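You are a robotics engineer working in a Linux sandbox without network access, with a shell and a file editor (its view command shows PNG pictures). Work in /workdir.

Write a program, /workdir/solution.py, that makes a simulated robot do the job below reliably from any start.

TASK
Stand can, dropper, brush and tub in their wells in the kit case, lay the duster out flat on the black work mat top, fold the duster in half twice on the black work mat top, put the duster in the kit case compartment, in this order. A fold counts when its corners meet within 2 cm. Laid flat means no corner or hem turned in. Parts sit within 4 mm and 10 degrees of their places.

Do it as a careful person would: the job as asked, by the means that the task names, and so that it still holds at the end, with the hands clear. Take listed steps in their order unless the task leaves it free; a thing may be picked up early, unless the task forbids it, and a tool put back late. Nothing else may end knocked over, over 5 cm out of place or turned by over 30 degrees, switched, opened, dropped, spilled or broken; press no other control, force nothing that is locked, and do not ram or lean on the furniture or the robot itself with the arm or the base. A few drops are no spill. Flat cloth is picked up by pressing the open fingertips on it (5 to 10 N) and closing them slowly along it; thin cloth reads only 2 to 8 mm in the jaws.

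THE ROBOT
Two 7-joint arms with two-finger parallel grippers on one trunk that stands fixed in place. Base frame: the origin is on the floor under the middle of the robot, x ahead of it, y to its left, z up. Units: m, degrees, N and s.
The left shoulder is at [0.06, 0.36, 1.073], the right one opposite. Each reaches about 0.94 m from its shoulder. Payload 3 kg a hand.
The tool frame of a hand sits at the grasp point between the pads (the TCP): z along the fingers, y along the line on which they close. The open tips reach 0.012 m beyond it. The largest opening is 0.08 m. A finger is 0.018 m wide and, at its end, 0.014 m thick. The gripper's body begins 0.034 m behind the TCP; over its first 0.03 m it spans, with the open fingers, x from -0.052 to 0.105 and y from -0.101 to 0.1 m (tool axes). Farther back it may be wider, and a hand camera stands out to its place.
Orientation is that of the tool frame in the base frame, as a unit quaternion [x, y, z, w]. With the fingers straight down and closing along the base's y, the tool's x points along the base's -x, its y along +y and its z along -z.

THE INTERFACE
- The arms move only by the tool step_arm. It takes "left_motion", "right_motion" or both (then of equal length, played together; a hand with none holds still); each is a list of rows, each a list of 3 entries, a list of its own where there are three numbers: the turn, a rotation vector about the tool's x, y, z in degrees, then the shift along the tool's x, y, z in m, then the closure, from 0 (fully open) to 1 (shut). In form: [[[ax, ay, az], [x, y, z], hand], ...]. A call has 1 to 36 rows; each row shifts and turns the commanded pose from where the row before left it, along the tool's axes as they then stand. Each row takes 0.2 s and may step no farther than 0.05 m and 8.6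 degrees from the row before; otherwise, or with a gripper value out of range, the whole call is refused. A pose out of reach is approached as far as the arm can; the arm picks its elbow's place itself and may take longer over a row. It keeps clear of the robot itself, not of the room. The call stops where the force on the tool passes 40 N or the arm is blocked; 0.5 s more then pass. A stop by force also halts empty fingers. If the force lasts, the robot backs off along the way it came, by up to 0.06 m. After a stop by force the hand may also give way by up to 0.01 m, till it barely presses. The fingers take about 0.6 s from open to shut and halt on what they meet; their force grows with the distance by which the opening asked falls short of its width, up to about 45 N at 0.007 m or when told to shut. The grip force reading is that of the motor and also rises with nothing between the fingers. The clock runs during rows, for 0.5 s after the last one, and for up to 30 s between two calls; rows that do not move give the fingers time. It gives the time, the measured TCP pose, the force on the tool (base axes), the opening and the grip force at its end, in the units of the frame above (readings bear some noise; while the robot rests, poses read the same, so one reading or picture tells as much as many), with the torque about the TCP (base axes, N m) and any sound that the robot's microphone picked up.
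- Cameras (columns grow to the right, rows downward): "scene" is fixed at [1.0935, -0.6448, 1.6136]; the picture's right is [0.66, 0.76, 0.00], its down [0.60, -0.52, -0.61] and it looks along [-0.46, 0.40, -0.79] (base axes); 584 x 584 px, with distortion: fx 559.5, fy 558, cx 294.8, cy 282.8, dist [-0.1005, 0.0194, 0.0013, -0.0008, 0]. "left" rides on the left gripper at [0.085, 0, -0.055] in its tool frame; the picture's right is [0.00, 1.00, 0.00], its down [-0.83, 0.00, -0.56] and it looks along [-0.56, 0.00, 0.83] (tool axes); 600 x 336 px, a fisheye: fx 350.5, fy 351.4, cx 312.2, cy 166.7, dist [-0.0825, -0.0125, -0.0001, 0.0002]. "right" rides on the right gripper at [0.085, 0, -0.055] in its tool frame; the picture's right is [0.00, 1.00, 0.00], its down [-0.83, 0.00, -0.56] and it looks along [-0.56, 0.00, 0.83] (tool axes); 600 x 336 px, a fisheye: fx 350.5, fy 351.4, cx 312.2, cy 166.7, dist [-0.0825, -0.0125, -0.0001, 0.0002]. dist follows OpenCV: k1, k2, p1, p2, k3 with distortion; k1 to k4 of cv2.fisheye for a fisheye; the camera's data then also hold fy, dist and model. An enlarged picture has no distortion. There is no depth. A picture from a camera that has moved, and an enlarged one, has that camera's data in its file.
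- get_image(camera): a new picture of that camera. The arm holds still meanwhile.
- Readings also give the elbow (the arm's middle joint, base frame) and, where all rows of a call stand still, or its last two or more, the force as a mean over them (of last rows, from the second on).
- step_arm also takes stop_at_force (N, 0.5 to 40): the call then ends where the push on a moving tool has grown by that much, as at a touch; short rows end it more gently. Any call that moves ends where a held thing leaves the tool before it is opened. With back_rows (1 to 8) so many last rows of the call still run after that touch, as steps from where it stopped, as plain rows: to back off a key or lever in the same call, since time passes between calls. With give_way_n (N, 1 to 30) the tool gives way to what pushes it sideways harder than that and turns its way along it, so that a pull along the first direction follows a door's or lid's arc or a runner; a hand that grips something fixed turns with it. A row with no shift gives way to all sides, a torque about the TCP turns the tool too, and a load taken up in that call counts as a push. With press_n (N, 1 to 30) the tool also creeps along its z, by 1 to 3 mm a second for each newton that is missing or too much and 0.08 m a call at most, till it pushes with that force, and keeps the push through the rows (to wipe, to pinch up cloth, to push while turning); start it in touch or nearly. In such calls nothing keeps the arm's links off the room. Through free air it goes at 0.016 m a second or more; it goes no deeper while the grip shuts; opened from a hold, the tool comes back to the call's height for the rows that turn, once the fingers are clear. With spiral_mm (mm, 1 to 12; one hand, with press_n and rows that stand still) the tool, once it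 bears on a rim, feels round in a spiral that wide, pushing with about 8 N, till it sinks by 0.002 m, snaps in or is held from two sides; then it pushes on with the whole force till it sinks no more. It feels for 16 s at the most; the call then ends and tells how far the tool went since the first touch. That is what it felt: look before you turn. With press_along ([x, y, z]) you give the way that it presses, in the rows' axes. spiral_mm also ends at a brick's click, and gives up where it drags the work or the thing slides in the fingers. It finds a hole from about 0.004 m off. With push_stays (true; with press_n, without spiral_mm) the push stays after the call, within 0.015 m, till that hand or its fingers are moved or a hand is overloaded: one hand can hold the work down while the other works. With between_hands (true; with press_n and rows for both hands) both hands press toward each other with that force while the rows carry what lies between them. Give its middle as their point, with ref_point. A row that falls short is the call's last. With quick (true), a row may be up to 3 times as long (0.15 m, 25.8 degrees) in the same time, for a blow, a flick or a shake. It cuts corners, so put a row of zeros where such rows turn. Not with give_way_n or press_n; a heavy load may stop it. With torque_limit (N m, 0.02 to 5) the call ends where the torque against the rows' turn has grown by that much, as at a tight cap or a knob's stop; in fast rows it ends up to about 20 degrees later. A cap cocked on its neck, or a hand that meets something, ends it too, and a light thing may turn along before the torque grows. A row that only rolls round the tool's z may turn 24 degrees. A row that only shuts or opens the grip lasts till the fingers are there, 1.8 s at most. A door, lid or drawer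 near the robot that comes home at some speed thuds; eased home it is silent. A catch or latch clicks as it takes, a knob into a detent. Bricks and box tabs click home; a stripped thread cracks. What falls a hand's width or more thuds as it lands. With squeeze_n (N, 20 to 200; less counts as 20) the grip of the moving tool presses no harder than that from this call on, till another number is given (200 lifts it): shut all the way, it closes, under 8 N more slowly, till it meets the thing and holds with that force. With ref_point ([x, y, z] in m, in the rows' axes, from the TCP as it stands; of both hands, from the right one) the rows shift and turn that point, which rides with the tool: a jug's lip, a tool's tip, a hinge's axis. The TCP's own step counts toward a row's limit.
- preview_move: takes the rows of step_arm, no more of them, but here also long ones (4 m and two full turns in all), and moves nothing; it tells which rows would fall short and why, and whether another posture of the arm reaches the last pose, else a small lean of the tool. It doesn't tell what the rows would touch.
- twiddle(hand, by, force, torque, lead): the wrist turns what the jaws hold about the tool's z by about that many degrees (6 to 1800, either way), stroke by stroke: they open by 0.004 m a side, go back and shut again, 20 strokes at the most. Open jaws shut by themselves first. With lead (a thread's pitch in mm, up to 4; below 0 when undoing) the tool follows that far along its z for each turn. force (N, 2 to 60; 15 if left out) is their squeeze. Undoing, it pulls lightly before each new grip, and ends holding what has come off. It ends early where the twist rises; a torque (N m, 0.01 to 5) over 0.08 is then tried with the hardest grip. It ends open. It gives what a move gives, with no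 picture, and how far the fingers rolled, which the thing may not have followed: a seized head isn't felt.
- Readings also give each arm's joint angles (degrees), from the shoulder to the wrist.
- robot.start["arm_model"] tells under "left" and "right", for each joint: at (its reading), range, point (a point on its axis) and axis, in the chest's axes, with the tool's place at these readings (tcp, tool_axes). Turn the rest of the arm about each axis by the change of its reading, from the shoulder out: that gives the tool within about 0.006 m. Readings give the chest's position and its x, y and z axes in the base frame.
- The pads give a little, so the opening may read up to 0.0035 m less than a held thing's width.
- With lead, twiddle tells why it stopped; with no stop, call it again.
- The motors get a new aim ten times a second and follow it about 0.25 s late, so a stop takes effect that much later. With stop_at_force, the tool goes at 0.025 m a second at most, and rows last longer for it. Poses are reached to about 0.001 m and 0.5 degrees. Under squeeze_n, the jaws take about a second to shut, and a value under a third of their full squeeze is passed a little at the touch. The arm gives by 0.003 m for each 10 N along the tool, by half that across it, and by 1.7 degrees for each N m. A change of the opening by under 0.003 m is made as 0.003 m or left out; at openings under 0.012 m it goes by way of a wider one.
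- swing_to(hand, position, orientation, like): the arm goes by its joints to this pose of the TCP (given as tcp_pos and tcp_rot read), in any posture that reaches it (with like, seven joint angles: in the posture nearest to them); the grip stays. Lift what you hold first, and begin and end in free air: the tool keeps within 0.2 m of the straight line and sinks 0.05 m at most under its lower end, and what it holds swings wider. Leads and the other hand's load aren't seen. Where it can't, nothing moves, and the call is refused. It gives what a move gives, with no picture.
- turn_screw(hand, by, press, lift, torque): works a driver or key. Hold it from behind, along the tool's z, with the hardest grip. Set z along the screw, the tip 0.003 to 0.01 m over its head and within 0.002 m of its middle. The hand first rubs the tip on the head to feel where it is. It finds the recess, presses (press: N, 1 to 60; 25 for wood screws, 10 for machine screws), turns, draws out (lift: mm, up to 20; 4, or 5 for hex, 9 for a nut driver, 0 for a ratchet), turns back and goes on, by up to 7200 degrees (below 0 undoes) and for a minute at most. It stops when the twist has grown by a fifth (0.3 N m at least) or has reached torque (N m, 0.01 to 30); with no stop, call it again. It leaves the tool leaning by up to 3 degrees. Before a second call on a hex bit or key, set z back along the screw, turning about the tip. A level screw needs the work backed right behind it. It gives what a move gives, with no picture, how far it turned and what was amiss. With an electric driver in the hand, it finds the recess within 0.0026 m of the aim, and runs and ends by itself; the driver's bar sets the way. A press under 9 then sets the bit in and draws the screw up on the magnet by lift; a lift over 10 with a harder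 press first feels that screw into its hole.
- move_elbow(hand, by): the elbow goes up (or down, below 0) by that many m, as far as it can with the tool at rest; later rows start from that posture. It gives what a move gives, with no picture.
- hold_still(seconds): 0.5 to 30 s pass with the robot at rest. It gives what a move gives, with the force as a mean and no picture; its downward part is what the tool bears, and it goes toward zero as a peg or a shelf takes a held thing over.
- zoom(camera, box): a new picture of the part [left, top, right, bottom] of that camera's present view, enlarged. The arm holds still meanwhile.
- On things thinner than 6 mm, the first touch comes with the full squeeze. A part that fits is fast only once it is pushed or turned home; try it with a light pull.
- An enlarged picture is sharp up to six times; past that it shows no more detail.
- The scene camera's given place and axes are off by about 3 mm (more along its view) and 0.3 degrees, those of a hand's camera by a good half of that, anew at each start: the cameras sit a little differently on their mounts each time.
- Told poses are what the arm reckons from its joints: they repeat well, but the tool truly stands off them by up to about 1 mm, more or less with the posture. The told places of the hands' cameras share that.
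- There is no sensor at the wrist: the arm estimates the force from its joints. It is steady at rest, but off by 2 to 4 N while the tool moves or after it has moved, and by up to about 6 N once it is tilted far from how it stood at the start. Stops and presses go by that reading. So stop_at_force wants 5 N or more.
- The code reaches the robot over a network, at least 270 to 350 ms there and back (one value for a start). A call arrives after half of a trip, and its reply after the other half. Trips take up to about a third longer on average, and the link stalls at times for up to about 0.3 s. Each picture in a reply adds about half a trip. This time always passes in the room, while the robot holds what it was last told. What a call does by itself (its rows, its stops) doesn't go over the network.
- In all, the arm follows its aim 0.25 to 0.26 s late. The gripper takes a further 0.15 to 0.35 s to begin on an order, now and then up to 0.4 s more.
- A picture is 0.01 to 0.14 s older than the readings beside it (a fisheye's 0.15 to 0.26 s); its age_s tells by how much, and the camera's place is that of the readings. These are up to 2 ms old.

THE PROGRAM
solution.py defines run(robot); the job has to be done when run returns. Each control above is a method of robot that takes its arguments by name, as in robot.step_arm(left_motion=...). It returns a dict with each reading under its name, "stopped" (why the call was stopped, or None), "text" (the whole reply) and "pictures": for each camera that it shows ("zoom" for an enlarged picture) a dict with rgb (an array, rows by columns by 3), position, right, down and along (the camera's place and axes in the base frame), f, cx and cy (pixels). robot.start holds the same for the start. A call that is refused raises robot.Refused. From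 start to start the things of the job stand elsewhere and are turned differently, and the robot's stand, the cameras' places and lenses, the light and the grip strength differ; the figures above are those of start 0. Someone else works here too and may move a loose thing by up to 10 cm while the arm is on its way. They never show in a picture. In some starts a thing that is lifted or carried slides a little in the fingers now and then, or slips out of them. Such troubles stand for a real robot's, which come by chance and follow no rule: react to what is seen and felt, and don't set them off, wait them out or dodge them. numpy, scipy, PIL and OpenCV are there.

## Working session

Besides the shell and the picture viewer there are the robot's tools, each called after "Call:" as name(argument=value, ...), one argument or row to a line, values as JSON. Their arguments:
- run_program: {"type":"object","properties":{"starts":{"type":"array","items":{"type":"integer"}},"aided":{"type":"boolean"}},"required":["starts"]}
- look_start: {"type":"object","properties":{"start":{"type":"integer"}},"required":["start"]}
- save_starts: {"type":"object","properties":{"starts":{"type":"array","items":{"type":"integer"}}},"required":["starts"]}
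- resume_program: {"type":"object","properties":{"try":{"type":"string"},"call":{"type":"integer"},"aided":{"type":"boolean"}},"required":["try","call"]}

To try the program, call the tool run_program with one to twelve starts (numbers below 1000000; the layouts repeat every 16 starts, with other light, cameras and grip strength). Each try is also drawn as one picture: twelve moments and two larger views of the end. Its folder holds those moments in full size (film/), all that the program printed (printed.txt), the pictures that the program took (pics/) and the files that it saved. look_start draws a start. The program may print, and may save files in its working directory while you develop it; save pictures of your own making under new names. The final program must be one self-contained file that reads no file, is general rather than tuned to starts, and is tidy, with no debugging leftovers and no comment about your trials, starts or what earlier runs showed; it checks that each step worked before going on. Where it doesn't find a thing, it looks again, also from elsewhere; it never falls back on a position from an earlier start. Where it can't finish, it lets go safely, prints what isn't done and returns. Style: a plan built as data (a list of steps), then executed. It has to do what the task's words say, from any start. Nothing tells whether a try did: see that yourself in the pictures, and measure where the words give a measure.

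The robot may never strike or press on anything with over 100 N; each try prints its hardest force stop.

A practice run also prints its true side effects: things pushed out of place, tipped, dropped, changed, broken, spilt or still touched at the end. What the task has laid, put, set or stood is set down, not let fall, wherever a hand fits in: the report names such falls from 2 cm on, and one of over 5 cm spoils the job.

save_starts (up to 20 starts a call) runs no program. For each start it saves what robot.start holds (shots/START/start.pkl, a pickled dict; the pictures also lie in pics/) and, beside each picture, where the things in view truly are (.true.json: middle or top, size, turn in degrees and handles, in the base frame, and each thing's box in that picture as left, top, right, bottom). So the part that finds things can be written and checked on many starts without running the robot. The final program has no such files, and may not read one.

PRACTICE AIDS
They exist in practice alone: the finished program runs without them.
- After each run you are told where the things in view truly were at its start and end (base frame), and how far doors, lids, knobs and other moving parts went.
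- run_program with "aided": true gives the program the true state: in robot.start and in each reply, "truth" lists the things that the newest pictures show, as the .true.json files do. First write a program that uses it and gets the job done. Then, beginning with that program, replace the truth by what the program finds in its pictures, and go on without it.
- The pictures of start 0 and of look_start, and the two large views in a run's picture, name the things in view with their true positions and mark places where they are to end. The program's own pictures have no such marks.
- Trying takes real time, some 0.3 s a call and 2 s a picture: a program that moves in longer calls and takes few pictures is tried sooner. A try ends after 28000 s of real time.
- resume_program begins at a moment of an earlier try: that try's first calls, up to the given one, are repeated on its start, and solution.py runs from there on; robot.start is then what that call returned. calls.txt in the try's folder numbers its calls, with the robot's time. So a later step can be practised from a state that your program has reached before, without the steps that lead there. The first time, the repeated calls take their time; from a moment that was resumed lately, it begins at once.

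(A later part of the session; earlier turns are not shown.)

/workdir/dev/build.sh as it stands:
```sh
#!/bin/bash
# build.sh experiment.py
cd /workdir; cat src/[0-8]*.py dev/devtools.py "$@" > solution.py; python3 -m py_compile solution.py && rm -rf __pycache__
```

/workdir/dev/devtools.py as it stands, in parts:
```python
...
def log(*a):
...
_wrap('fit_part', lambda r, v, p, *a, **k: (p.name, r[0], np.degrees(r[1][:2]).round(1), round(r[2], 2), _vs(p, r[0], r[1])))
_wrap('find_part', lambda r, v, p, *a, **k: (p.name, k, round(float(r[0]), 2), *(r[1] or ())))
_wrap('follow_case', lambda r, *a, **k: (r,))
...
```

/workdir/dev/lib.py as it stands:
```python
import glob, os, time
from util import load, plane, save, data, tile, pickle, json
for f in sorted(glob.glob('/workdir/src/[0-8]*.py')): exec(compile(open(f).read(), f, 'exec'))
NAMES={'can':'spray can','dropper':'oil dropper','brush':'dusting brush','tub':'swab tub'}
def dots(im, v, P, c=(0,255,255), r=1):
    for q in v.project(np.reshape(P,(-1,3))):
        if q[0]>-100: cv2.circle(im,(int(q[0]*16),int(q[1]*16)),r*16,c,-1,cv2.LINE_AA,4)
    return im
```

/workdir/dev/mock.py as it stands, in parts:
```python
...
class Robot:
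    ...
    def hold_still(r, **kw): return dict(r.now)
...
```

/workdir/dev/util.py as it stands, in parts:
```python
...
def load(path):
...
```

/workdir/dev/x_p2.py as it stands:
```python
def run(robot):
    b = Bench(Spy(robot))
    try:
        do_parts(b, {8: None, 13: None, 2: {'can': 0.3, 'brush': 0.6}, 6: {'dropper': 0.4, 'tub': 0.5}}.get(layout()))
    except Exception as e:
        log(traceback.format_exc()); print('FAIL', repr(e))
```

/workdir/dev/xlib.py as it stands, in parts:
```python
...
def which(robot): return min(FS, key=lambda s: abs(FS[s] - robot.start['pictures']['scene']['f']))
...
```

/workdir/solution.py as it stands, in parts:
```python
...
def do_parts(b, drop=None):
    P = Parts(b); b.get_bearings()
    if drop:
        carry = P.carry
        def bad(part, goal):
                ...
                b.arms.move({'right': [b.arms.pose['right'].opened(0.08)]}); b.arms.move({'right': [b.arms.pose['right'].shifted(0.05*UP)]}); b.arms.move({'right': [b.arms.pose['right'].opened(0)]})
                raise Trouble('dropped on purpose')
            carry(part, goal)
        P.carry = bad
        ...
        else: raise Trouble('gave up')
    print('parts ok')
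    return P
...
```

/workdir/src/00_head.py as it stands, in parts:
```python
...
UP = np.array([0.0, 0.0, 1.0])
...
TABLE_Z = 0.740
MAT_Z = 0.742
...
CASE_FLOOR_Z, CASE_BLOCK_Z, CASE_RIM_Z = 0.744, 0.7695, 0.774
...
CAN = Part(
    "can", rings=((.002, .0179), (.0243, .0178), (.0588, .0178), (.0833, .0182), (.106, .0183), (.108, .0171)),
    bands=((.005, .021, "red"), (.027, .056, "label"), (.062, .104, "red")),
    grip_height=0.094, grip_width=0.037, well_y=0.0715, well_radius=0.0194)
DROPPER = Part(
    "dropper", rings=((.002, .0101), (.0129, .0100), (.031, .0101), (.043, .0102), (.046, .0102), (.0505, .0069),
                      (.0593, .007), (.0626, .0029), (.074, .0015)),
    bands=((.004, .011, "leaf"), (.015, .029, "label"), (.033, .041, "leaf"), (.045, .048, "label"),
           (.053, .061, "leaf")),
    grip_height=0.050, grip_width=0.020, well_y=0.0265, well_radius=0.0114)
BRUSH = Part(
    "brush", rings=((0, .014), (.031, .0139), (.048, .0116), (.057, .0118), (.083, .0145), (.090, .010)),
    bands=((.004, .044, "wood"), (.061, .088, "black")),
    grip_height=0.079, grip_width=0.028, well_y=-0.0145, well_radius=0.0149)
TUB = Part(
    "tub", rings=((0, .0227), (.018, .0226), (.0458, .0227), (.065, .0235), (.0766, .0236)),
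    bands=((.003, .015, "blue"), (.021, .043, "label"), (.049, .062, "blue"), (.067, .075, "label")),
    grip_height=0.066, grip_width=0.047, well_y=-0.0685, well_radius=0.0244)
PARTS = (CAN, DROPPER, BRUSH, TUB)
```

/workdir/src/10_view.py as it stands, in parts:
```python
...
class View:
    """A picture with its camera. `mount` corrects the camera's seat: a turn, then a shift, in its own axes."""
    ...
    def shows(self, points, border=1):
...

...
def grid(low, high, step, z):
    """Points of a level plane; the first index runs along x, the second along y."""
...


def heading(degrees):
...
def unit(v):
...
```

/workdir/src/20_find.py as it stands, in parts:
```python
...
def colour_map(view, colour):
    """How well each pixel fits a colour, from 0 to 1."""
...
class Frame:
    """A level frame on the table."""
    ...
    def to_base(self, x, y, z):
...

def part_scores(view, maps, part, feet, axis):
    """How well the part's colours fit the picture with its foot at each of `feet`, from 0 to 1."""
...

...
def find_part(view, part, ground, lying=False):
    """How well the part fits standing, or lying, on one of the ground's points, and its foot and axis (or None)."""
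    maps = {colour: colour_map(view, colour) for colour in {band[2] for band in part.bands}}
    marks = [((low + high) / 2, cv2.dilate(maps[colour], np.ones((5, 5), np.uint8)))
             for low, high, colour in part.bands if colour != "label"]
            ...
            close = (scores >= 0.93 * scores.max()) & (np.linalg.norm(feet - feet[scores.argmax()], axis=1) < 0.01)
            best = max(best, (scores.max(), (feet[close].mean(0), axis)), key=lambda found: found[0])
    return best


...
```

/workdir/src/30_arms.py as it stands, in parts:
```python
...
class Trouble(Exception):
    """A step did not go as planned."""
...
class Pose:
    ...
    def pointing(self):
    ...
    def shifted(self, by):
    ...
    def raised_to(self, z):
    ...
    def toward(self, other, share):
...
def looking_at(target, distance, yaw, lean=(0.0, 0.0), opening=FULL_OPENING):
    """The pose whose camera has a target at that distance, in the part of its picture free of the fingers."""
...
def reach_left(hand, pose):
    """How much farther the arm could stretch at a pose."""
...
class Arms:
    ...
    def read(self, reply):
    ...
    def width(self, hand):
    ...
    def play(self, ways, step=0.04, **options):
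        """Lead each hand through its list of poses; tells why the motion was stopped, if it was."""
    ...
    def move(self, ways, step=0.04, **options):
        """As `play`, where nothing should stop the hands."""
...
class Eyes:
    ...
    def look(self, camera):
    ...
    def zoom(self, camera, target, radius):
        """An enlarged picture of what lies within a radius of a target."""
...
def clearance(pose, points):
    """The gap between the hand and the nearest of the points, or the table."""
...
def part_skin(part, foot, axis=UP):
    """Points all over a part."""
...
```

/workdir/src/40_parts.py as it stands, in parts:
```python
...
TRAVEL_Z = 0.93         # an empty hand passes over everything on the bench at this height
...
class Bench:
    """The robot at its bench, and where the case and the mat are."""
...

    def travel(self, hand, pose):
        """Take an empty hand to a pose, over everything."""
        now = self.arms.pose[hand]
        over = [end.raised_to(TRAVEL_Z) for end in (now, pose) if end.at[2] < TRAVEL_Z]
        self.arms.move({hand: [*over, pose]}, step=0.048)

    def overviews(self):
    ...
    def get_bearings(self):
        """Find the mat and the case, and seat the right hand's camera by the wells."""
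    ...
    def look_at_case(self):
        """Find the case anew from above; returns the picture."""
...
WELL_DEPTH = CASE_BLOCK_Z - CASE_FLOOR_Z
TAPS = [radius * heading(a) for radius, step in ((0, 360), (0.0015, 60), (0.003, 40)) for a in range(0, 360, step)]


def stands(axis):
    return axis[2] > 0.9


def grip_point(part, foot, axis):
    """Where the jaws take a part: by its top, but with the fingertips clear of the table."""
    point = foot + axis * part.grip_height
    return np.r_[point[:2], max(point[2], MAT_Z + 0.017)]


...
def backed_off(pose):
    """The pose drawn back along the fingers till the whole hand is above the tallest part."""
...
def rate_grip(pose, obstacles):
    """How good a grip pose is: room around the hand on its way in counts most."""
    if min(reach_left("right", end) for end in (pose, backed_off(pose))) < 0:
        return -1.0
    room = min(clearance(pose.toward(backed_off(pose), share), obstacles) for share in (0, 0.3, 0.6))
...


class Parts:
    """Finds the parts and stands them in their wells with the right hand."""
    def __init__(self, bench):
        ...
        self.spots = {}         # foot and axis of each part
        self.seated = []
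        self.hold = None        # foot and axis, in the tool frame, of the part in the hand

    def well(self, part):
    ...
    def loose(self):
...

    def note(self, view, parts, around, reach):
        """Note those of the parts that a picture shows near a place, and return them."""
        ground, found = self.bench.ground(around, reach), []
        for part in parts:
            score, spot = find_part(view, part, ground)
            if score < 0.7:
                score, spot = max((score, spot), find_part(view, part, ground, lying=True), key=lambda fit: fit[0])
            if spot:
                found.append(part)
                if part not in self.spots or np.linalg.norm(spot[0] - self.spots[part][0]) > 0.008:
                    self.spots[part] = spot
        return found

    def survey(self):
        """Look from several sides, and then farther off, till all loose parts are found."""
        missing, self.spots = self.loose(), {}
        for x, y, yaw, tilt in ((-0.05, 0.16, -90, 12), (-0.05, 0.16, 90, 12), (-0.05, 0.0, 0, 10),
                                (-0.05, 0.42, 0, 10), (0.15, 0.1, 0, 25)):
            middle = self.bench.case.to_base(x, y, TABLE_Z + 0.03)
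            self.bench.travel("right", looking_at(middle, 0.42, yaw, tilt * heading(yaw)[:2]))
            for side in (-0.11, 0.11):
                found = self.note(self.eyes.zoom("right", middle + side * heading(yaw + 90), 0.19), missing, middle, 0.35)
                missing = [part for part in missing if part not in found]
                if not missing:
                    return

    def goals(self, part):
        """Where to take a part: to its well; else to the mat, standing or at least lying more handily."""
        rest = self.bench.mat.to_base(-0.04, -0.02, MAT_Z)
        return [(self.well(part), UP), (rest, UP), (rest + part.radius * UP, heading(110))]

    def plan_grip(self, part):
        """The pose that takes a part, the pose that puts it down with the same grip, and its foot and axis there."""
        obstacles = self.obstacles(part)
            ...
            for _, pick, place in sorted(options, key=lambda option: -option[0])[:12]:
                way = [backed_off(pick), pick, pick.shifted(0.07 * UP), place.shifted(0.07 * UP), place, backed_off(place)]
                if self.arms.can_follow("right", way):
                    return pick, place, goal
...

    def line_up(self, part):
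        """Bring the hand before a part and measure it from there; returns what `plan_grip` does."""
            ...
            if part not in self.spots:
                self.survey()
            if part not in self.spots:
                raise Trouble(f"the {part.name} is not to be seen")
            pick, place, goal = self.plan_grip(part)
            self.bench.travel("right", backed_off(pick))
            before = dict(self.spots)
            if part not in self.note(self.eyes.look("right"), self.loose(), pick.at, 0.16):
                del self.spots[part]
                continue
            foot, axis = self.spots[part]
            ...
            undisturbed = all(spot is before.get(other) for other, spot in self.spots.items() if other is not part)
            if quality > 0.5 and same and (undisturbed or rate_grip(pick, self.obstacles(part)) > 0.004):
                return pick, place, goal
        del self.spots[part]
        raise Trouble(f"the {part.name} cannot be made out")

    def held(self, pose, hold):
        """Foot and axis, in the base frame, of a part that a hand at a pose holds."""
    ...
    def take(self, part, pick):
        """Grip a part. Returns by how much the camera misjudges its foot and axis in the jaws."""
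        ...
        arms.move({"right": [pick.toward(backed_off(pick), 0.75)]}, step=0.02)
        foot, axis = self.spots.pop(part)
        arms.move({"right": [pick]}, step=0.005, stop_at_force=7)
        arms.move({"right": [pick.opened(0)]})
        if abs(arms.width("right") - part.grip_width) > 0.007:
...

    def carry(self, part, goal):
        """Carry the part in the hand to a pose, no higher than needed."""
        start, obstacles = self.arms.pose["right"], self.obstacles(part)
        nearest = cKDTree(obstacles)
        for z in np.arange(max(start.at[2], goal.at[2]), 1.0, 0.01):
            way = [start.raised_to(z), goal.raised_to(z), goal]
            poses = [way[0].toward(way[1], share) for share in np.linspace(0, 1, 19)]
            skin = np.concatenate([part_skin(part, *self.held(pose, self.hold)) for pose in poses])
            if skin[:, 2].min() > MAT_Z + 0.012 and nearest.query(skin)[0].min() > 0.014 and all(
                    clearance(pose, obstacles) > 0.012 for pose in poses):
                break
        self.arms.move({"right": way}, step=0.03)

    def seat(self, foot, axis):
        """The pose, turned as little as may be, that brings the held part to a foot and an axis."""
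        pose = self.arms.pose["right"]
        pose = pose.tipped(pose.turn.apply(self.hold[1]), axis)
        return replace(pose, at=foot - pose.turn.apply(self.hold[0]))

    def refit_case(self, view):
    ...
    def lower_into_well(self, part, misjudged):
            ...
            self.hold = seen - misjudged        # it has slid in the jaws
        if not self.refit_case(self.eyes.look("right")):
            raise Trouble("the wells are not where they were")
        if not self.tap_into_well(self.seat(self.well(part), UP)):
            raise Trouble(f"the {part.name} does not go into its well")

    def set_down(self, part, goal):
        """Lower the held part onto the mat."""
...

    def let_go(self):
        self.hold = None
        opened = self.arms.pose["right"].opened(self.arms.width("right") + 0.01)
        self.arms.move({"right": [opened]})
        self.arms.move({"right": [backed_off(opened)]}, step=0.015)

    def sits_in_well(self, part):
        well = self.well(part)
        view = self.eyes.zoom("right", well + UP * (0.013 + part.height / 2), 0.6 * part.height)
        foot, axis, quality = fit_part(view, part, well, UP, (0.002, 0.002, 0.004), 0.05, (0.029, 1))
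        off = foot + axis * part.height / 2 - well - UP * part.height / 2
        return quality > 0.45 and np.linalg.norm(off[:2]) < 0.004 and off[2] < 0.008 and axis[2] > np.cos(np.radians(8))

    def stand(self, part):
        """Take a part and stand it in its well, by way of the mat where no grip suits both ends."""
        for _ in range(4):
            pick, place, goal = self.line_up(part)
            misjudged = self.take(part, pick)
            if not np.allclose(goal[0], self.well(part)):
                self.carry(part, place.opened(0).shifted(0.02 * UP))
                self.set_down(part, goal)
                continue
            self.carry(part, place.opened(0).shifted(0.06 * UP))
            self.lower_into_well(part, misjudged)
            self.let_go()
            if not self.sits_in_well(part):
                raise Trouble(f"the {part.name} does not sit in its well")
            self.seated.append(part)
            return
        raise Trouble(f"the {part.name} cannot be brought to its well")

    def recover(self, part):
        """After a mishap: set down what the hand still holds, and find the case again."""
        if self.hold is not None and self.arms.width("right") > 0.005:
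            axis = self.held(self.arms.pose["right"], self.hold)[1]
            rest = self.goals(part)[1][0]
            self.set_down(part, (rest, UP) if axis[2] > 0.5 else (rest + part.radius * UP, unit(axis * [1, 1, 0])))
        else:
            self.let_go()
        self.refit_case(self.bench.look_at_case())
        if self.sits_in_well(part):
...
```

```bash
cd /workdir; sed -i 's/^/ /' /dev/null; f(){ sed -n "$2" runs/021_start$1/log.txt | sed 's/the commanded pose is now the measured one//; s/real=[0-9]* //' | cut -c1-${3:-165}; }; echo START8; f 8 '15,32p'; echo START13; f 13 '/===== tub 0/,/===== tub 2/p' | grep -v "preview\|zoom cam\|get_image" | head -48
```

```text
START8
===== can 0
#10 t=19.6 r7   | r [0.7492, -0.1811, 1.0568] F[0.3, -0.7, 0.3] w0.08 g0.0
#11 zoom camera=right,box=[69, 0, 376, 306]
    find_part can {} 0.5
    find_part can {'lying': True} 0.53 [ 0.8226 -0.3318  0.7583] [ 0.1736 -0.9848  0.    ]
    find_part dropper {} 0.5
    find_part dropper {'lying': True} 0.5
    find_part brush {} 0.81 [ 0.6936 -0.3514  0.74  ] [0. 0. 1.]
    find_part tub {} 0.91 [ 0.785  -0.3489  0.74  ] [0. 0. 1.]
#12 zoom camera=right,box=[248, 0, 554, 306]
    find_part dropper {} 0.91 [ 0.9343 -0.3289  0.74  ] [0. 0. 1.]
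TROUBLE there is no room to take the can
===== can 1
#13 t=23.4 r1   | r [0.7493, -0.1807, 1.0563] F[0.2, -0.4, -0.5] w0.08 g0.0
#14 t=25.1 r4   | r [0.7505, -0.1711, 1.1023] F[0.5, -0.6, 0.3] w0.08 g0.1
#15 t=28.5 r13   | r [0.5821, -0.5152, 1.1152] F[-0.1, -0.6, 0.0] w0.08 g0.0
#16 zoom camera=right,box=[155, 0, 467, 311]
    follow_case Frame(origin=array([ 0.799 , -0.5152]), yaw=-0.14490187732890655)
START13
===== tub 0
#68 t=111.5 r12   | r [0.7723, -0.3601, 0.8746] F[-0.3, 0.5, 1.2] w0.0644 g0.0
    find_part tub {} 0.79 [ 0.7635 -0.3508  0.74  ] [0. 0. 1.]
    fit_part tub [ 0.7639 -0.3505  0.7401] [0.1 0.4] 0.93 err [-0.1 -0.3 -0.6] tilt 0
    fit_part tub [ 0.7643 -0.3512  0.7402] [-0.3  1. ] 0.91 err [ 0.1 -0.5 -0.6] tilt 0
#72 t=115.9 r5   | r [0.7641, -0.3502, 0.874] F[-1.7, 2.0, 1.4] w0.0644 g0.0
    find_part tub {} 0.85 [ 0.7639 -0.3498  0.74  ] [0. 0. 1.]
    fit_part tub [ 0.7643 -0.3511  0.7402] [-0.2  0.9] 0.9 err [ 0.2 -0.5 -0.5] tilt 0
    fit_part tub [ 0.7642 -0.351   0.7403] [-0.1  0.8] 0.9 err [ 0.1 -0.5 -0.4] tilt 0
#75 t=118.2 r1   | r [0.7641, -0.35, 0.8574] F[-0.9, 1.4, 0.3] w0.0644 g0.1
#76 t=121.1 r11,stop_at_force=7   | r [0.7642, -0.3504, 0.8063] F[-1.3, 0.5, 1.3] w0.0644 g0.2
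#77 t=123.0 r1   | r [0.7639, -0.3499, 0.8064] F[-0.8, -0.2, 0.3] w0.0457 g22.9
    fit_part tub [ 0.764  -0.3511  0.7401] [-0.  1.] 0.81 err [ 0.  -0.4 -0.6] tilt 0
    fit_part tub [ 0.7647 -0.3517  0.7389] [0.2 1.2] 0.8 err [ 0.8 -0.9 -1.8] tilt 0
    fit_part tub [ 0.7687 -0.3541  0.7303] [-4.2  3. ] 0.62 err [  1.9  -2.  -10.5] tilt 0
    fit_part tub [ 0.7641 -0.3513  0.7404] [-0.3  1.3] 0.82 err [-0.1 -0.4 -0.3] tilt 0
#79 t=125.5 r18 STOP row 6 (right hand): the held thing left the tool;   | r [0.766, -0.3707, 0.9392] F[-1.0, -0.2, 0.2] w0.0306 g0.1
    extra {'heard': 'thud'}
TROUBLE stopped in row 6 (right hand): the held thing left the tool; 
===== tub 1
#80 t=128.7 r12   | r [0.6937, -0.174, 0.824] F[-0.6, 2.8, 1.3] w0.0 g17.7
#81 t=131.9 r12,stop_at_force=6   | r [0.6937, -0.1736, 0.7994] F[-1.1, 0.4, 1.9] w0.0 g17.4
#82 t=133.1 r1   | r [0.6937, -0.1736, 0.7994] F[-1.1, 0.3, 1.9] w0.0101 g0.0
#83 t=135.1 r6   | r [0.6941, -0.1747, 0.8743] F[-1.0, 1.3, -0.4] w0.0101 g0.1
#84 t=138.9 r11   | r [0.5832, -0.5156, 1.1174] F[-1.9, 0.4, -0.5] w0.0799 g0.1
    follow_case Frame(origin=array([ 0.793 , -0.5178]), yaw=0.1498314189625703)
    fit_wells [ 0.7985 -0.518 ] 0.68 1.0
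    fit_part tub [ 0.7988 -0.587   0.7448] [0.5 0.1] 0.3 err [  30.2 -294.9   18.1] tilt 90
#88 t=145.3 r11   | r [0.6923, -0.1738, 0.8734] F[0.5, -0.3, 1.4] w0.0652 g0.1
    find_part tub {} 0.5
    find_part tub {'lying': True} 1.0 [ 0.7623 -0.3324  0.7648] [0.1736 0.9848 0.    ]
    fit_part tub [ 0.7649 -0.3307  0.7641] [ 6.4 56.9] 0.83 err [ 0.1 -0.6 -0.4] tilt 90
    fit_part tub [ 0.7648 -0.3306  0.7643] [ 6.3 56.9] 0.85 err [ 0.  -0.5 -0.3] tilt 90
#92 t=151.7 r14   | r [0.7721, -0.2675, 0.8743] F[-2.0, 0.3, 2.2] w0.0652 g0.0
    find_part tub {} 0.78 [ 0.7696 -0.2963  0.742 ] [0. 0. 1.]
    fit_part tub [ 0.7693 -0.2952  0.742 ] [-0.1  0. ] 0.4 err [ 0.2 -3.2 15.3] tilt 90
    fit_part tub [ 0.7695 -0.2964  0.742 ] [-1.   1.3] 0.37 err [-0.1 -3.5 15.3] tilt 90
#96 t=157.9 r14   | r [0.7676, -0.2943, 0.8741] F[-0.4, 0.0, 2.0] w0.0652 g0.0
    find_part tub {} 0.66 [ 0.7866 -0.2696  0.742 ] [0. 0. 1.]
    find_part tub {'lying': True} 1.02 [ 0.7614 -0.3306  0.7654] [0.1736 0.9848 0.    ]
    fit_part tub [ 0.762  -0.3308  0.7681] [ 8.3 56.6] 0.81 err [-1.5 -0.9  1.6] tilt 90
    fit_part tub [ 0.7618 -0.3309  0.7685] [ 8.3 56.6] 0.83 err [-1.6 -1.   1.8] tilt 90
#100 t=163.7 r14   | r [0.7722, -0.2607, 0.8742] F[-1.5, 0.9, 0.7] w0.0652 g0.0
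    find_part tub {} 0.81 [ 0.7686 -0.2942  0.742 ] [0. 0. 1.]
    fit_part tub [ 0.7679 -0.295   0.742 ] [ 0. -0.] 0.37 err [-1.1 -3.  15.3] tilt 90
    fit_part tub [ 0.7655 -0.2965  0.7421] [3.  1.6] 0.36 err [-1.5 -3.4 15.3] tilt 90
#104 t=169.9 r14   | r [0.7695, -0.2954, 0.8738] F[-0.1, 1.2, 0.8] w0.0652 g0.0
    find_part tub {} 0.64 [ 0.7877 -0.2693  0.742 ] [0. 0. 1.]sed: couldn't edit /dev/null: not a regular file
```

```bash
cd /workdir; f(){ sed -n "$2" runs/021_start$1/log.txt | sed 's/the commanded pose is now the measured one//; s/real=[0-9]* //' | cut -c1-${3:-165}; }; echo START6; f 6 '/===== can 0/,/===== dropper 2/p' | grep -v "zoom cam\|get_image" | awk '!/fit_part/ || (NR%2==0)' | head -90
```

```text
START6
===== can 0
#10 t=20.2 r7   | r [0.7498, -0.1817, 1.0555] F[0.4, -0.9, -1.9] w0.0801 g0.0
    find_part can {} 0.5
    find_part can {'lying': True} 0.5
    find_part dropper {} 0.97 [ 0.6147 -0.3698  0.74  ] [0. 0. 1.]
    find_part brush {} 0.57 [ 0.5551 -0.3827  0.74  ] [0. 0. 1.]
    find_part brush {'lying': True} 0.74 [ 0.5697 -0.3543  0.7545] [-0.5   -0.866  0.   ]
    find_part tub {} 0.94 [ 0.7666 -0.3518  0.74  ] [0. 0. 1.]
    find_part can {} 0.97 [ 0.9367 -0.42    0.74  ] [0. 0. 1.]
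#13 preview_move r8
#14 t=27.4 r15   | r [0.8602, -0.4184, 0.9092] F[2.0, 0.4, -2.4] w0.0552 g0.2
    find_part can {} 0.63 [ 0.9477 -0.4187  0.74  ] [0. 0. 1.]
    find_part can {'lying': True} 0.51 [ 1.1076 -0.4006  0.7583] [-0.9976 -0.0698  0.    ]
    find_part dropper {} 0.5
    find_part dropper {'lying': True} 0.5
    find_part brush {} 0.5
    find_part brush {'lying': True} 0.5
    find_part tub {} 0.5
    find_part tub {'lying': True} 0.5
    fit_part can [ 0.9356 -0.4186  0.7398] [0. 0.] 0.9 err [-0.4  1.4 -0.2] tilt 0
#17 t=30.0 r2   | r [0.8778, -0.4184, 0.8902] F[0.7, 0.1, -1.4] w0.0552 g0.1
#18 t=34.2 r17,stop_at_force=7   | r [0.9372, -0.4178, 0.8343] F[1.5, -0.6, -0.8] w0.0552 g0.0
#19 t=35.7 r1   | r [0.9364, -0.4192, 0.8341] F[2.1, -0.5, 0.7] w0.0363 g44.0
    fit_part can [ 0.9357 -0.4178  0.7321] [ 0.3 -1.1] 0.85 err [-1.   1.1 -7.9] tilt 1
    fit_part can [ 0.9353 -0.418   0.7411] [ 0.4 -1.2] 0.93 err [-1.3  0.9  1. ] tilt 1
#21 t=38.9 r9   | r [0.7976, -0.4437, 0.8977] F[0.7, -1.8, -3.3] w0.0363 g43.4
    fit_part can [ 0.796  -0.4431  0.8051] [ 0.8 -0.3] 0.93 err [-1.2  0.6  1.1] tilt 1
    fit_part can [ 0.7948 -0.4432  0.7948] [ 2.  -0.1] 0.79 err [-1.3  0.7 -9.3] tilt 1
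    fit_wells [ 0.7983 -0.5157] 0.19 0.06
    fit_wells [ 0.8159 -0.5098] 1.03 0.03
    fit_wells [ 0.7988 -0.5156] -0.21 0.06
    fit_wells [ 0.7941 -0.5078] 0.21 0.0
    fit_wells [ 0.7896 -0.5156] 0.21 0.0
    fit_wells [ 0.7979 -0.5157] 0.59 0.06
    fit_wells [ 0.8016 -0.5326] 0.06 0.01
TROUBLE the wells are not where they were
===== can 1
#24 t=44.0 r16 STOP row 15 (right hand): the held thing left the tool;   | r [0.6859, -0.1534, 0.8895] F[2.1, -0.6, -0.8] w0.0 g31.4
    extra {'heard': 'thud'}
TROUBLE stopped in row 15 (right hand): the held thing left the tool; 
===== can 2
#25 t=45.4 r1   | r [0.686, -0.1535, 0.8894] F[1.6, -0.6, -0.7] w0.0099 g0.1
#26 t=47.2 r5   | r [0.6409, -0.1613, 0.9343] F[1.4, -1.2, -2.2] w0.0099 g0.2
#27 t=50.3 r9   | r [0.5833, -0.516, 1.117] F[-0.2, -0.7, -1.1] w0.0801 g0.1
    follow_case Frame(origin=array([ 0.796 , -0.5177]), yaw=0.20998723194218408)
    fit_wells [ 0.798  -0.5159] 0.2 1.0
    fit_part can [ 0.7981 -0.4437  0.7464] [ 0.1 -0.1] 0.24 err [ 111.1 -290.8    4.4] tilt 0
#30 t=55.8 r13   | r [0.7462, -0.1809, 1.0555] F[0.2, -0.9, -1.2] w0.0801 g0.0
    find_part can {} 0.5
    find_part can {'lying': True} 0.5
    find_part dropper {} 0.95 [ 0.6141 -0.3693  0.74  ] [0. 0. 1.]
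    find_part brush {} 0.58 [ 0.5551 -0.3808  0.74  ] [0. 0. 1.]
    find_part brush {'lying': True} 0.78 [ 0.5695 -0.3536  0.7545] [-0.5   -0.866  0.   ]
    find_part tub {} 0.93 [ 0.7661 -0.3512  0.74  ] [0. 0. 1.]
    find_part can {} 0.5
    find_part can {'lying': True} 0.5
#33 t=63.3 r25   | r [0.7463, -0.5317, 1.0547] F[0.2, -2.0, -0.9] w0.0801 g0.1
    find_part can {} 0.94 [ 0.6868 -0.1531  0.742 ] [0. 0. 1.]
#35 preview_move r7
#36 t=69.8 r13   | r [0.6862, -0.1521, 0.8797] F[-0.3, -1.4, -0.4] w0.054 g0.0
    find_part can {} 0.97 [ 0.6873 -0.1533  0.742 ] [0. 0. 1.]
    find_part dropper {} 0.5
    find_part dropper {'lying': True} 0.5
    find_part brush {} 0.5
    find_part brush {'lying': True} 0.5
    find_part tub {} 0.5
    find_part tub {'lying': True} 0.56 [ 0.7261 -0.3065  0.7636] [ 0.766  -0.6428  0.    ]
    fit_part can [ 0.6858 -0.153   0.7422] [0.4 0.2] 0.93 err [-0.8  0.2  0.2] tilt 0
#39 t=71.9 r1   | r [0.6865, -0.153, 0.8703] F[0.4, -0.9, -0.6] w0.054 g0.1
#40 t=74.1 r7,stop_at_force=7   | r [0.6863, -0.1521, 0.8355] F[0.2, -0.1, -1.1] w0.054 g0.0
#41 t=76.0 r1   | r [0.6869, -0.153, 0.8359] F[0.1, -0.9, -1.6] w0.036 g43.6
    fit_part can [ 0.6852 -0.1526  0.7446] [ 0.5 -0.6] 0.93 err [-2.4 -0.2  2.6] tilt 1
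    fit_part can [ 0.6891 -0.1524  0.7351] [-2.6 -0.8] 0.62 err [-1.3 -0.2 -7. ] tilt 1
#43 t=80.3 r15   | r [0.7967, -0.4451, 0.8989] F[0.6, -1.8, -1.9] w0.036 g44.2
    fit_part can [ 0.7957 -0.445   0.8059] [ 1.2 -0.4] 0.9 err [-1.1  0.6  0.9] tilt 0
    fit_part can [ 0.7956 -0.4451  0.8069] [ 0.7 -0.3] 0.91 err [-1.7  0.6  1.9] tilt 0
    fit_wells [ 0.7991 -0.5168] 0.02 0.91
#46 t=82.3 r1   | r [0.7995, -0.4445, 0.8832] F[1.4, -1.4, -2.5] w0.036 g43.5
#47 t=83.5 r2   | r [0.7998, -0.4454, 0.8696] F[1.6, -0.5, -1.9] w0.036 g43.6
#48 t=85.9 r8,stop_at_force=7   | r [0.7988, -0.4454, 0.8538] F[0.7, -0.7, -1.4] w0.036 g43.9
#49 t=88.4 r8,stop_at_force=7 STOP row 8 (right hand): touch  | r [0.7995, -0.4453, 0.8379] F[-0.2, 0.1, 0.4] w0.036 g44.0
#50 t=89.8 r1   | r [0.7995, -0.4452, 0.8378] F[0.0, 0.1, 0.4] w0.0459 g0.0
#51 t=91.4 r4   | r [0.7991, -0.4458, 0.883] F[0.3, -0.3, -1.4] w0.0459 g0.0
    fit_part can [ 0.7987 -0.4444  0.7452] [0.7 0.1] 0.94 err [-1.7  0.6  1.2] tilt 0
===== dropper 0
#53 preview_move r6
#54 t=96.2 r8   | r [0.5698, -0.3947, 0.8776] F[-0.2, -2.3, 0.5] w0.0369 g0.1
    find_part dropper {} 0.9 [ 0.6139 -0.3696  0.74  ] [0. 0. 1.]
    find_part brush {} 0.56 [ 0.5623 -0.3775  0.74  ] [0. 0. 1.]
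    find_part brush {'lying': True} 0.5
```

```bash
cd /workdir; f(){ sed -n "$2" runs/021_start$1/log.txt | sed 's/the commanded pose is now the measured one//; s/real=[0-9]* //; s/ F\[.*\] w/ w/' | cut -c1-${3:-135}; }; echo START2; f 2 '/===== can 1/,/===== dropper 0/p' | grep -v "zoom cam\|get_image\|preview\|find_part.* 0.5$\|find_part [dbt]\|fit_wells\|follow" | awk '!/fit_part/ || (NR%3==0)' | head -52;  f 2 '/===== brush 1/,/===== brush 2/p' | grep "find_part b\|fit_part\|TROUBLE" | head; echo START6; f 6 '/===== dropper 1/,/===== dropper 3/p' | grep -v "zoom cam\|get_image\|find_part.* 0.5$\|find_part [cbt]\|fit_wells\|follow" | head -30
```

```text
START2
===== can 1
#25 t=40.8 r1   | r [0.8785, -0.4002, 0.9452] w0.0099 g0.1
#26 t=42.3 r4   | r [0.8528, -0.4051, 0.99] w0.0099 g0.1
#27 t=44.8 r7   | r [0.5844, -0.5161, 1.1162] w0.0799 g0.0
#30 t=49.5 r13   | r [0.7503, -0.1811, 1.0543] w0.0799 g0.0
    find_part can {} 0.87 [ 0.878  -0.4025  0.74  ] [0. 0. 1.]
#34 t=57.1 r16   | r [0.8632, -0.4041, 0.8777] w0.054 g0.1
    find_part can {} 0.91 [ 0.8796 -0.4001  0.74  ] [0. 0. 1.]
#37 t=59.3 r1   | r [0.8669, -0.4034, 0.8685] w0.054 g0.1
#38 t=61.7 r8,stop_at_force=7   | r [0.878, -0.3999, 0.8333] w0.054 g0.0
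#39 t=63.3 r1   | r [0.8788, -0.4006, 0.8331] w0.0367 g20.7
    fit_part can [ 0.8786 -0.4005  0.7403] [ 0.2 -0.2] 0.96 err [-0.2  0.3  0.3] tilt 0
    fit_part can [ 0.8785 -0.4005  0.7405] [ 0.2 -0.3] 0.96 err [-0.3  0.2  0.5] tilt 0
#41 t=65.4 r8 STOP row 4 (right hand): the held thing left the tool;   | r [0.8702, -0.4045, 0.897] w0.0 g16.2
TROUBLE stopped in row 4 (right hand): the held thing left the tool; 
===== can 2
#42 t=66.6 r1   | r [0.87, -0.4045, 0.8974] w0.0099 g0.0
#43 t=68.3 r4   | r [0.854, -0.408, 0.9422] w0.0099 g0.0
#44 t=70.7 r8   | r [0.5858, -0.517, 1.1166] w0.0799 g0.1
#47 t=75.6 r13   | r [0.7505, -0.1811, 1.054] w0.0799 g0.1
    find_part can {} 0.9 [ 0.8796 -0.4039  0.74  ] [0. 0. 1.]
#51 t=82.9 r16   | r [0.8629, -0.408, 0.8801] w0.054 g0.0
    find_part can {} 0.92 [ 0.8821 -0.4011  0.74  ] [0. 0. 1.]
    fit_part can [ 0.8805 -0.4011  0.7398] [ 0.  -0.1] 0.9 err [ 0.5 -0.2 -0.2] tilt 0
#54 t=85.1 r1   | r [0.8684, -0.4032, 0.8675] w0.054 g0.0
#55 t=87.5 r8,stop_at_force=7   | r [0.8808, -0.4006, 0.8336] w0.054 g0.0
#56 t=89.0 r1   | r [0.8808, -0.4016, 0.8338] w0.0367 g20.8
    fit_part can [ 0.8798 -0.402   0.7399] [ 0.4 -0.1] 0.94 err [ 0.2 -0.1 -0.1] tilt 0
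#58 t=92.1 r8   | r [0.7993, -0.4447, 0.8984] w0.0367 g21.3
    fit_part can [ 0.795  -0.4458  0.7949] [3.  0.1] 0.78 err [-0.1  0.3 -9.2] tilt 0
#61 t=94.2 r1   | r [0.8015, -0.4461, 0.8833] w0.0367 g21.1
#62 t=95.4 r2   | r [0.8001, -0.4445, 0.869] w0.0367 g20.9
#63 t=97.8 r8,stop_at_force=7   | r [0.7997, -0.4455, 0.8555] w0.0367 g21.4
#64 t=100.4 r8,stop_at_force=7 STOP row 8 (right hand): touch  | r [0.8012, -0.4456, 0.8379] w0.0367 g20.9
#65 t=101.6 r1   | r [0.8012, -0.4456, 0.8379] w0.0468 g0.1
#66 t=103.2 r4   | r [0.7844, -0.4489, 0.8816] w0.0468 g0.1
===== dropper 0
    fit_part brush [ 0.7928 -0.5326  0.7436] [3.6 0.3] 0.28 err [ 58.6 -60.3  -0.5] tilt 0
    find_part brush {} 0.64 [ 0.7376 -0.4773  0.744 ] [0. 0. 1.]
    find_part brush {'lying': True} 0.91 [ 0.735  -0.4443  0.7585] [ 0.0349 -0.9994  0.    ]
TROUBLE there is no room to take the brush
START6
===== dropper 1
#69 t=119.6 r1   | r [0.6885, -0.4181, 0.9006] w0.0099 g0.1
#70 t=121.2 r4   | r [0.6937, -0.4349, 0.9456] w0.0099 g0.0
#71 t=125.0 r15   | r [0.5826, -0.5164, 1.1166] w0.0801 g0.1
    fit_part dropper [ 0.7971 -0.4894  0.7432] [0.7 0.2] 0.45 err [107.6   1.8  25.2] tilt 90
===== brush 0
#74 preview_move r11 row 9, 10, 11 (row 9: joint 6 at its end (1 is at the shoulder); short by 0.103 m and 38.0 degrees; another postur
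#75 preview_move r11 row 9, 10, 11 (row 9: joint 5, 6 at its end (1 is at the shoulder); short by 0.118 m and 41.0 degrees; another pos
#76 preview_move r11
#77 t=133.3 r24   | r [0.4, -0.3136, 0.9553] w0.048 g0.1
    extra {'right hand out of reach, approached as far as the arm can': 'row 20 (row 20: joint 4 at its end (1 is at the shoulder); sho
TROUBLE the right arm fell short
===== brush 1
#78 t=134.7 r1   | r [0.4, -0.3136, 0.9553] w0.0579 g0.0
#79 t=135.7 r5   | r [0.4012, -0.3133, 0.9562] w0.0579 g0.1
    extra {'right hand out of reach, approached as far as the arm can': 'row 1 (row 1: joint 4 at its end (1 is at the shoulder); short
TROUBLE the right arm fell short
===== brush 2
#80 t=137.1 r1   | r [0.4011, -0.3134, 0.9562] w0.0681 g0.0
#81 t=138.1 r5   | r [0.4008, -0.3122, 0.9564] w0.0681 g0.0
    extra {'right hand out of reach, approached as far as the arm can': 'row 1 (row 1: joint 4 at its end (1 is at the shoulder); short
TROUBLE the right arm fell short
===== brush 3
#82 t=139.5 r1   | r [0.4009, -0.3124, 0.9565] w0.078 g0.1
#83 t=140.5 r5   | r [0.4008, -0.3128, 0.9574] w0.078 g0.0
    extra {'right hand out of reach, approached as far as the arm can': 'row 1 (row 1: joint 4 at its end (1 is at the shoulder); short
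TROUBLE the right arm fell short
===== brush 4
#84 t=141.5 r1   | r [0.4008, -0.3126, 0.9575] w0.078 g0.0
#85 t=142.5 r5   | r [0.4012, -0.312, 0.9577] w0.078 g0.1
```

```bash
cd /workdir; python3 - <<'E'
p='src/40_parts.py'; s=open(p).read()
old=s[s.index('    def note(self'):s.index('    def goals(')]
new='''    def note(self, view, parts, around, reach):
        """Note those of the parts that a picture shows near a place, and return them."""
        ground, found = self.bench.ground(around, reach), []
        for part in parts:
            known = self.spots.get(part)
            if known is None and part in self.unsure:
                spot = find_fallen_part(view, part, ground)
            else:
                spot = find_part(view, part, ground, lying=known is not None and not stands(known[1]))
            if spot:
                found.append(part)
                if known is None or np.linalg.norm(spot[0] - known[0]) > 0.008:
                    self.spots[part] = spot
        return found

    def survey(self, wanted):
        """Look from several sides till all loose parts are found, and farther off till the wanted one is."""
        self.spots = {}
        for k, (x, y, yaw, tilt) in enumerate(LOOKOUTS):
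            middle = self.bench.case.to_base(x, y, TABLE_Z + 0.03)
            self.bench.travel("right", looking_at(middle, 0.42, yaw, tilt * heading(yaw)[:2]))
            for side in (-0.11, 0.11):
                missing = [part for part in self.loose() if part not in self.spots]
                if not missing or k > 2 and wanted not in missing:
                    return
                self.note(self.eyes.zoom("right", middle + side * heading(yaw + 90), 0.19), missing, middle, 0.35)
            if len(self.spots) == len(self.loose()):
                return
        if wanted not in self.spots:
            self.unsure.add(wanted)
            raise Trouble(f"the {wanted.name} is not to be seen")

'''
s=s.replace(old,new)
s=s.replace('''                self.survey()
            if part not in self.spots:
                raise Trouble(f"the {part.name} is not to be seen")
''','''                self.survey(part)
''')
s=s.replace('''        self.seated = []
''','''        self.seated = []
        self.unsure = set()     # parts that may have fallen over
''')
s=s.replace('''TAPS = [''','''LOOKOUTS = ((-0.05, 0.16, -90, 12), (-0.05, 0.16, 90, 12), (-0.05, 0.0, 0, 10), (-0.05, 0.42, 0, 10),
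            (0.15, 0.1, 0, 25), (-0.05, -0.2, 0, 10))       # x and y in the case's frame, the hand's yaw and tilt
TAPS = [''')
s=s.replace('''        foot, axis = self.spots.pop(part)
''','''        foot, axis = self.spots.pop(part)
        self.unsure.add(part)
''')
s=s.replace('''            if part not in self.note(self.eyes.look("right"), self.loose(), pick.at, 0.16):
                del self.spots[part]
                continue''','''            if part not in self.note(self.eyes.look("right"), list(before), pick.at, 0.16):
                del self.spots[part]
                continue''')
s=s.replace('''            if quality > 0.5 and same and (undisturbed or rate_grip(pick, self.obstacles(part)) > 0.004):
                return pick, place, goal
        del self.spots[part]
''','''            if quality < 0.5:
                del self.spots[part]
                self.unsure.add(part)
            elif same and (undisturbed or rate_grip(pick, self.obstacles(part)) > 0.004):
                return pick, place, goal
''')
s=s.replace('''                way = [backed_off(pick), pick, pick.shifted(0.07 * UP), place.shifted(0.07 * UP), place, backed_off(place)]
''','''                way = [*self.bench.way_to("right", backed_off(pick)), pick, pick.shifted(0.07 * UP),
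                       place.shifted(0.07 * UP), place, backed_off(place)]
''')
s=s.replace('''    def travel(self, hand, pose):
        """Take an empty hand to a pose, over everything."""
        now = self.arms.pose[hand]
        over = [end.raised_to(TRAVEL_Z) for end in (now, pose) if end.at[2] < TRAVEL_Z]
        self.arms.move({hand: [*over, pose]}, step=0.048)
''','''    def way_to(self, hand, pose):
        """The way of an empty hand to a pose, over everything."""
        return [end.raised_to(TRAVEL_Z) for end in (self.arms.pose[hand], pose) if end.at[2] < TRAVEL_Z] + [pose]

    def travel(self, hand, pose):
        self.arms.move({hand: self.way_to(hand, pose)}, step=0.048)
''')
s=s.replace('''    if min(reach_left("right", end) for end in (pose, backed_off(pose))) < 0:
''','''    if pose.pointing[2] > -0.5 or min(reach_left("right", end) for end in (pose, backed_off(pose))) < 0:
''')
old=s[s.index('    def carry(self'):s.index('    def seat(')]
new='''    def carry(self, part, goal):
        """Carry the part in the hand to a pose, no higher than needed: straight, or round the wells."""
        start, obstacles = self.arms.pose["right"], self.obstacles(part)
        nearest, aside = cKDTree(obstacles), -0.07 * heading(self.bench.case.yaw)

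        def clear(way):
            poses = [a.toward(b, share) for a, b in zip(way, way[1:]) for share in np.linspace(0, 1, 13)]
            skin = np.concatenate([part_skin(part, *self.held(pose, self.hold)) for pose in poses])
            return skin[:, 2].min() > MAT_Z + 0.012 and nearest.query(skin)[0].min() > 0.014 and all(
                clearance(pose, obstacles) > 0.012 for pose in poses)

        ways = ([pose.raised_to(z) for pose in (start, *via, goal)]
                for z in np.arange(max(start.at[2], goal.at[2]), 1.0, 0.01)
                for via in ([], [goal.shifted(aside)], [start.shifted(aside), goal.shifted(aside)]))
        way = next(filter(clear, ways), [start.raised_to(1.0), goal.raised_to(1.0)])
        self.arms.move({"right": [*way, goal]}, step=0.03)

'''
s=s.replace(old,new)
s=s.replace('''        if not self.refit_case(self.eyes.look("right")):
            raise Trouble("the wells are not where they were")
''','''        view = self.eyes.look("right")
        in_sight = view.shows([self.well(other) + WELL_DEPTH * UP for other in self.loose() if other is not part] or
                              [self.well(part) + WELL_DEPTH * UP], border=25).mean()
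        if not self.refit_case(view) and in_sight > 0.6:
            raise Trouble("the wells are not where they were")
''')
old=s[s.index('    def let_go('):]
new='''    def let_go(self):
        self.hold = None
        opened = self.arms.pose["right"].opened(self.arms.width("right") + 0.01)
        self.arms.move({"right": [opened]})
        self.arms.play({"right": [backed_off(opened)]}, step=0.015)

    def check_wells(self):
        """Look at the row of wells and note which parts sit in theirs."""
        middle = self.bench.case.to_base(0, 0, CASE_BLOCK_Z + 0.03)
        self.bench.travel("right", looking_at(middle, 0.27, self.bench.case.yaw, (15, 0)))
        view = self.eyes.zoom("right", middle, 0.12)
        empty = [part for part in PARTS if not fills_well(view, part, self.well(part))]
        self.seated = [part for part in PARTS if part not in empty]
        if empty:
            self.refit_case(view)
        self.seated = [part for part in self.seated if sits_at(view, part, self.well(part))]

    def stand(self, part):
        """Take a part and stand it in its well, by way of the mat where no grip suits both ends."""
        for _ in range(4):
            pick, place, goal = self.line_up(part)
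            misjudged = self.take(part, pick)
            if np.allclose(goal[0], self.well(part)):
                self.carry(part, place.opened(0).shifted(0.06 * UP))
                self.lower_into_well(part, misjudged)
                self.let_go()
                self.check_wells()
                return
            self.set_down(part, place.opened(0), goal)

    def recover(self, part):
        """After a mishap: set down what the hand still holds, and find the case again."""
        self.arms.read(self.arms.robot.hold_still(seconds=1.0))
        pose = self.arms.pose["right"]
        if self.hold is not None and self.arms.width("right") > 0.005:
            axis, rest = self.held(pose, self.hold)[1], self.goals(part)[1][0]
            goal = (rest, UP) if axis[2] > 0.5 else (rest + part.radius * UP, unit(axis * [1, 1, 0]))
            self.set_down(part, self.seat(*goal), goal)
        else:
            self.let_go()
        self.bench.look_at_case()
        self.check_wells()
'''
s=s.replace(old,new)
old=s[s.index('    def set_down('):s.index('    def let_go(')]
new='''    def set_down(self, part, place, goal):
        """Carry the held part to the mat and lower it there."""
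        self.carry(part, place.shifted(0.02 * UP))
        self.arms.play({"right": [self.seat(*goal).shifted(rise * UP) for rise in (0.015, -0.008)]},
                       step=0.002, stop_at_force=6)
        self.let_go()
        self.spots[part] = goal

'''
s=s.replace(old,new)
s=s.replace('''def stands(axis):
    return axis[2] > 0.9


''','')
open(p,'w').write(s)

p='src/20_find.py'; s=open(p).read()
s=s.replace('''def part_scores(view, maps, part, feet, axis):''','''def stands(axis):
    return axis[2] > 0.9


def part_maps(view, part):
    return {colour: colour_map(view, colour) for colour in {band[2] for band in part.bands}}


def part_scores(view, maps, part, feet, axis):''')
s=s.replace('''    """How well the part fits standing, or lying, on one of the ground's points, and its foot and axis (or None)."""
    maps = {colour: colour_map(view, colour) for colour in {band[2] for band in part.bands}}
''','''    """The foot and axis of the part where it stands, or lies, on one of the ground's points; None if unseen."""
    maps = part_maps(view, part)
''')
s=s.replace('''key=lambda found: found[0])
    return best
''','''key=lambda found: found[0])
    return best[1]
''')
s+='''

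def find_fallen_part(view, part, ground):
    """As `find_part` for a part that may stand or lie: its edges tell which."""
    fits = []
    for lying in (False, True):
        spot = find_part(view, part, ground, lying)
        if spot:
            for shift, lean in ((0.01, 0.01 + 0.15 * lying), (0.003, 0.1)):
                *spot, quality = fit_part(view, part, *spot, (shift, shift, 0.0005), lean)
            fits.append((quality, tuple(spot)))
    quality, spot = max(fits, key=lambda fit: fit[0], default=(0, None))
    return spot if quality > 0.55 else None


def fills_well(view, part, well):
    """Whether the part's colours show above its well."""
    above = replace(part, bands=tuple(band for band in part.bands if band[0] > CASE_BLOCK_Z - CASE_FLOOR_Z))
    feet = grid(well[:2] - 0.006, well[:2] + 0.007, 0.002, well[2]).reshape(-1, 3)
    return part_scores(view, part_maps(view, above), above, feet, UP).max() > 0.5


def sits_at(view, part, well):
    """Whether the part's edges show it upright and all the way down in its well."""
    foot, axis, quality = fit_part(view, part, well, UP, (0.002, 0.002, 0.004), 0.05, (0.029, 1))
    off = foot + axis * part.height / 2 - well - UP * part.height / 2
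    return quality > 0.45 and np.linalg.norm(off[:2]) < 0.006 and off[2] < 0.008 and axis[2] > np.cos(np.radians(8))
'''
open(p,'w').write(s)
p='dev/devtools.py'; s=open(p).read()
s=s.replace("(p.name, k, round(float(r[0]), 2), *(r[1] or ())))","(p.name, *(r or ())))\n_wrap('fills_well', lambda r, v, p, *a, **k: (p.name, r))\n_wrap('sits_at', lambda r, v, p, *a, **k: (p.name, r))")
open(p,'w').write(s)
E
cat > dev/t_fall.py <<'E'
from lib import *
import re
b=Bench.__new__(Bench); b.case=Frame(np.array([0.799,-0.517]),0); b.mat=Frame(np.array([0.73,-0.145]),0)
G=b.ground([0.75,-0.36],0.35)
_f=fit_part
def fit_part(*a,**k):
    r=_f(*a,**k); Q.append(round(float(r[2]),2)); return r
for run,part in (('021_start13',TUB),('021_start2',BRUSH),('021_start6',DROPPER),('021_start6',BRUSH),('021_start8',CAN)):
    fs=[f for f in sorted(glob.glob(f'/workdir/runs/{run}/pics/*_zoom.png')) if load(f)['position'][2]>1.08]
    for f in fs[-5:]:
        Q=[]; t=time.time(); r=find_fallen_part(View(load(f)),part,G); print(run,f[-12:-9],part.name,Q[1::2],r and (r[0].round(3),r[1].round(2)),round(time.time()-t,1))
E
cd dev; python3 t_fall.py
```

```text
021_start13 167 tub [] None 0.2
021_start13 170 tub [] (array([ 0.764, -0.333,  0.764]), array([ 0.12,  0.99, -0.  ])) 0.3
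021_start13 196 tub [] (array([ 0.765, -0.33 ,  0.765]), array([ 0.13,  0.99, -0.02])) 0.4
021_start13 197 tub [] None 0.2
021_start13 200 tub [] (array([ 0.763, -0.332,  0.764]), array([ 0.12,  0.99, -0.  ])) 0.3
021_start2 152 brush [] None 0.1
021_start2 157 brush [] (array([ 0.741, -0.473,  0.744]), array([-0.01,  0.01,  1.  ])) 0.2
021_start2 158 brush [] None 0.1
021_start2 162 brush [] (array([ 0.74 , -0.474,  0.744]), array([-0.,  0.,  1.])) 0.3
021_start2 163 brush [] None 0.2
021_start6 040 dropper [] (array([ 0.612, -0.369,  0.74 ]), array([0.  , 0.01, 1.  ])) 0.3
021_start6 041 dropper [] None 0.2
021_start6 044 dropper [] None 0.2
021_start6 091 dropper [] (array([ 0.685, -0.456,  0.759]), array([ 0.04, -0.99, -0.09])) 0.3
021_start6 092 dropper [] None 0.2
021_start6 040 brush [] (array([ 0.553, -0.381,  0.74 ]), array([0., 0., 1.])) 0.5
021_start6 041 brush [] None 0.2
021_start6 044 brush [] None 0.2
021_start6 091 brush [] (array([ 0.555, -0.384,  0.74 ]), array([0., 0., 1.])) 0.3
021_start6 092 brush [] None 0.2
021_start8 027 can [] (array([ 0.847, -0.365,  0.74 ]), array([ 0., -0.,  1.])) 0.3
021_start8 032 can [] (array([ 0.846, -0.364,  0.74 ]), array([ 0., -0.,  1.])) 0.4
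021_start8 033 can [] (array([ 0.847, -0.364,  0.74 ]), array([ 0., -0.,  1.])) 0.3
021_start8 038 can [] (array([ 0.846, -0.364,  0.74 ]), array([ 0., -0.,  1.])) 0.4
021_start8 039 can [] (array([ 0.846, -0.365,  0.74 ]), array([ 0.01, -0.  ,  1.  ])) 0.3
```

```bash
cd /workdir; cat > dev/x_parts.py <<'E'
def do_parts(b, drop=None):
    P = Parts(b); b.get_bearings()
    if drop:
        carry = P.carry
        def bad(part, goal):
            if part.name in drop:
                share = drop.pop(part.name); s = b.arms.pose['right']
                b.arms.move({'right': [s.shifted(0.07*UP), s.shifted(0.07*UP).toward(goal, share)]})
                b.arms.play({'right': [b.arms.pose['right'].opened(0.08)]}); b.arms.move({'right': [b.arms.pose['right'].shifted(0.05*UP)]}); b.arms.move({'right': [b.arms.pose['right'].opened(0)]})
                raise Trouble('dropped on purpose')
            carry(part, goal)
        P.carry = bad
    for p in PARTS:
        for k in range(8):
            log('=====', p.name, k)
            try:
                if k: P.recover(p)
                if p not in P.seated: P.stand(p)
                if p in P.seated: break
                print('not seated', p.name)
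            except Trouble as e:
                log('TROUBLE', e); print('trouble', p.name, str(e)[-90:].replace('; the commanded pose is now the measured one', ''))
        else: raise Trouble('gave up')
    print('parts ok')
    return P
E
bash dev/build.sh dev/xlib.py dev/x_parts.py dev/x_p2.py
```

```text
(no output)
```

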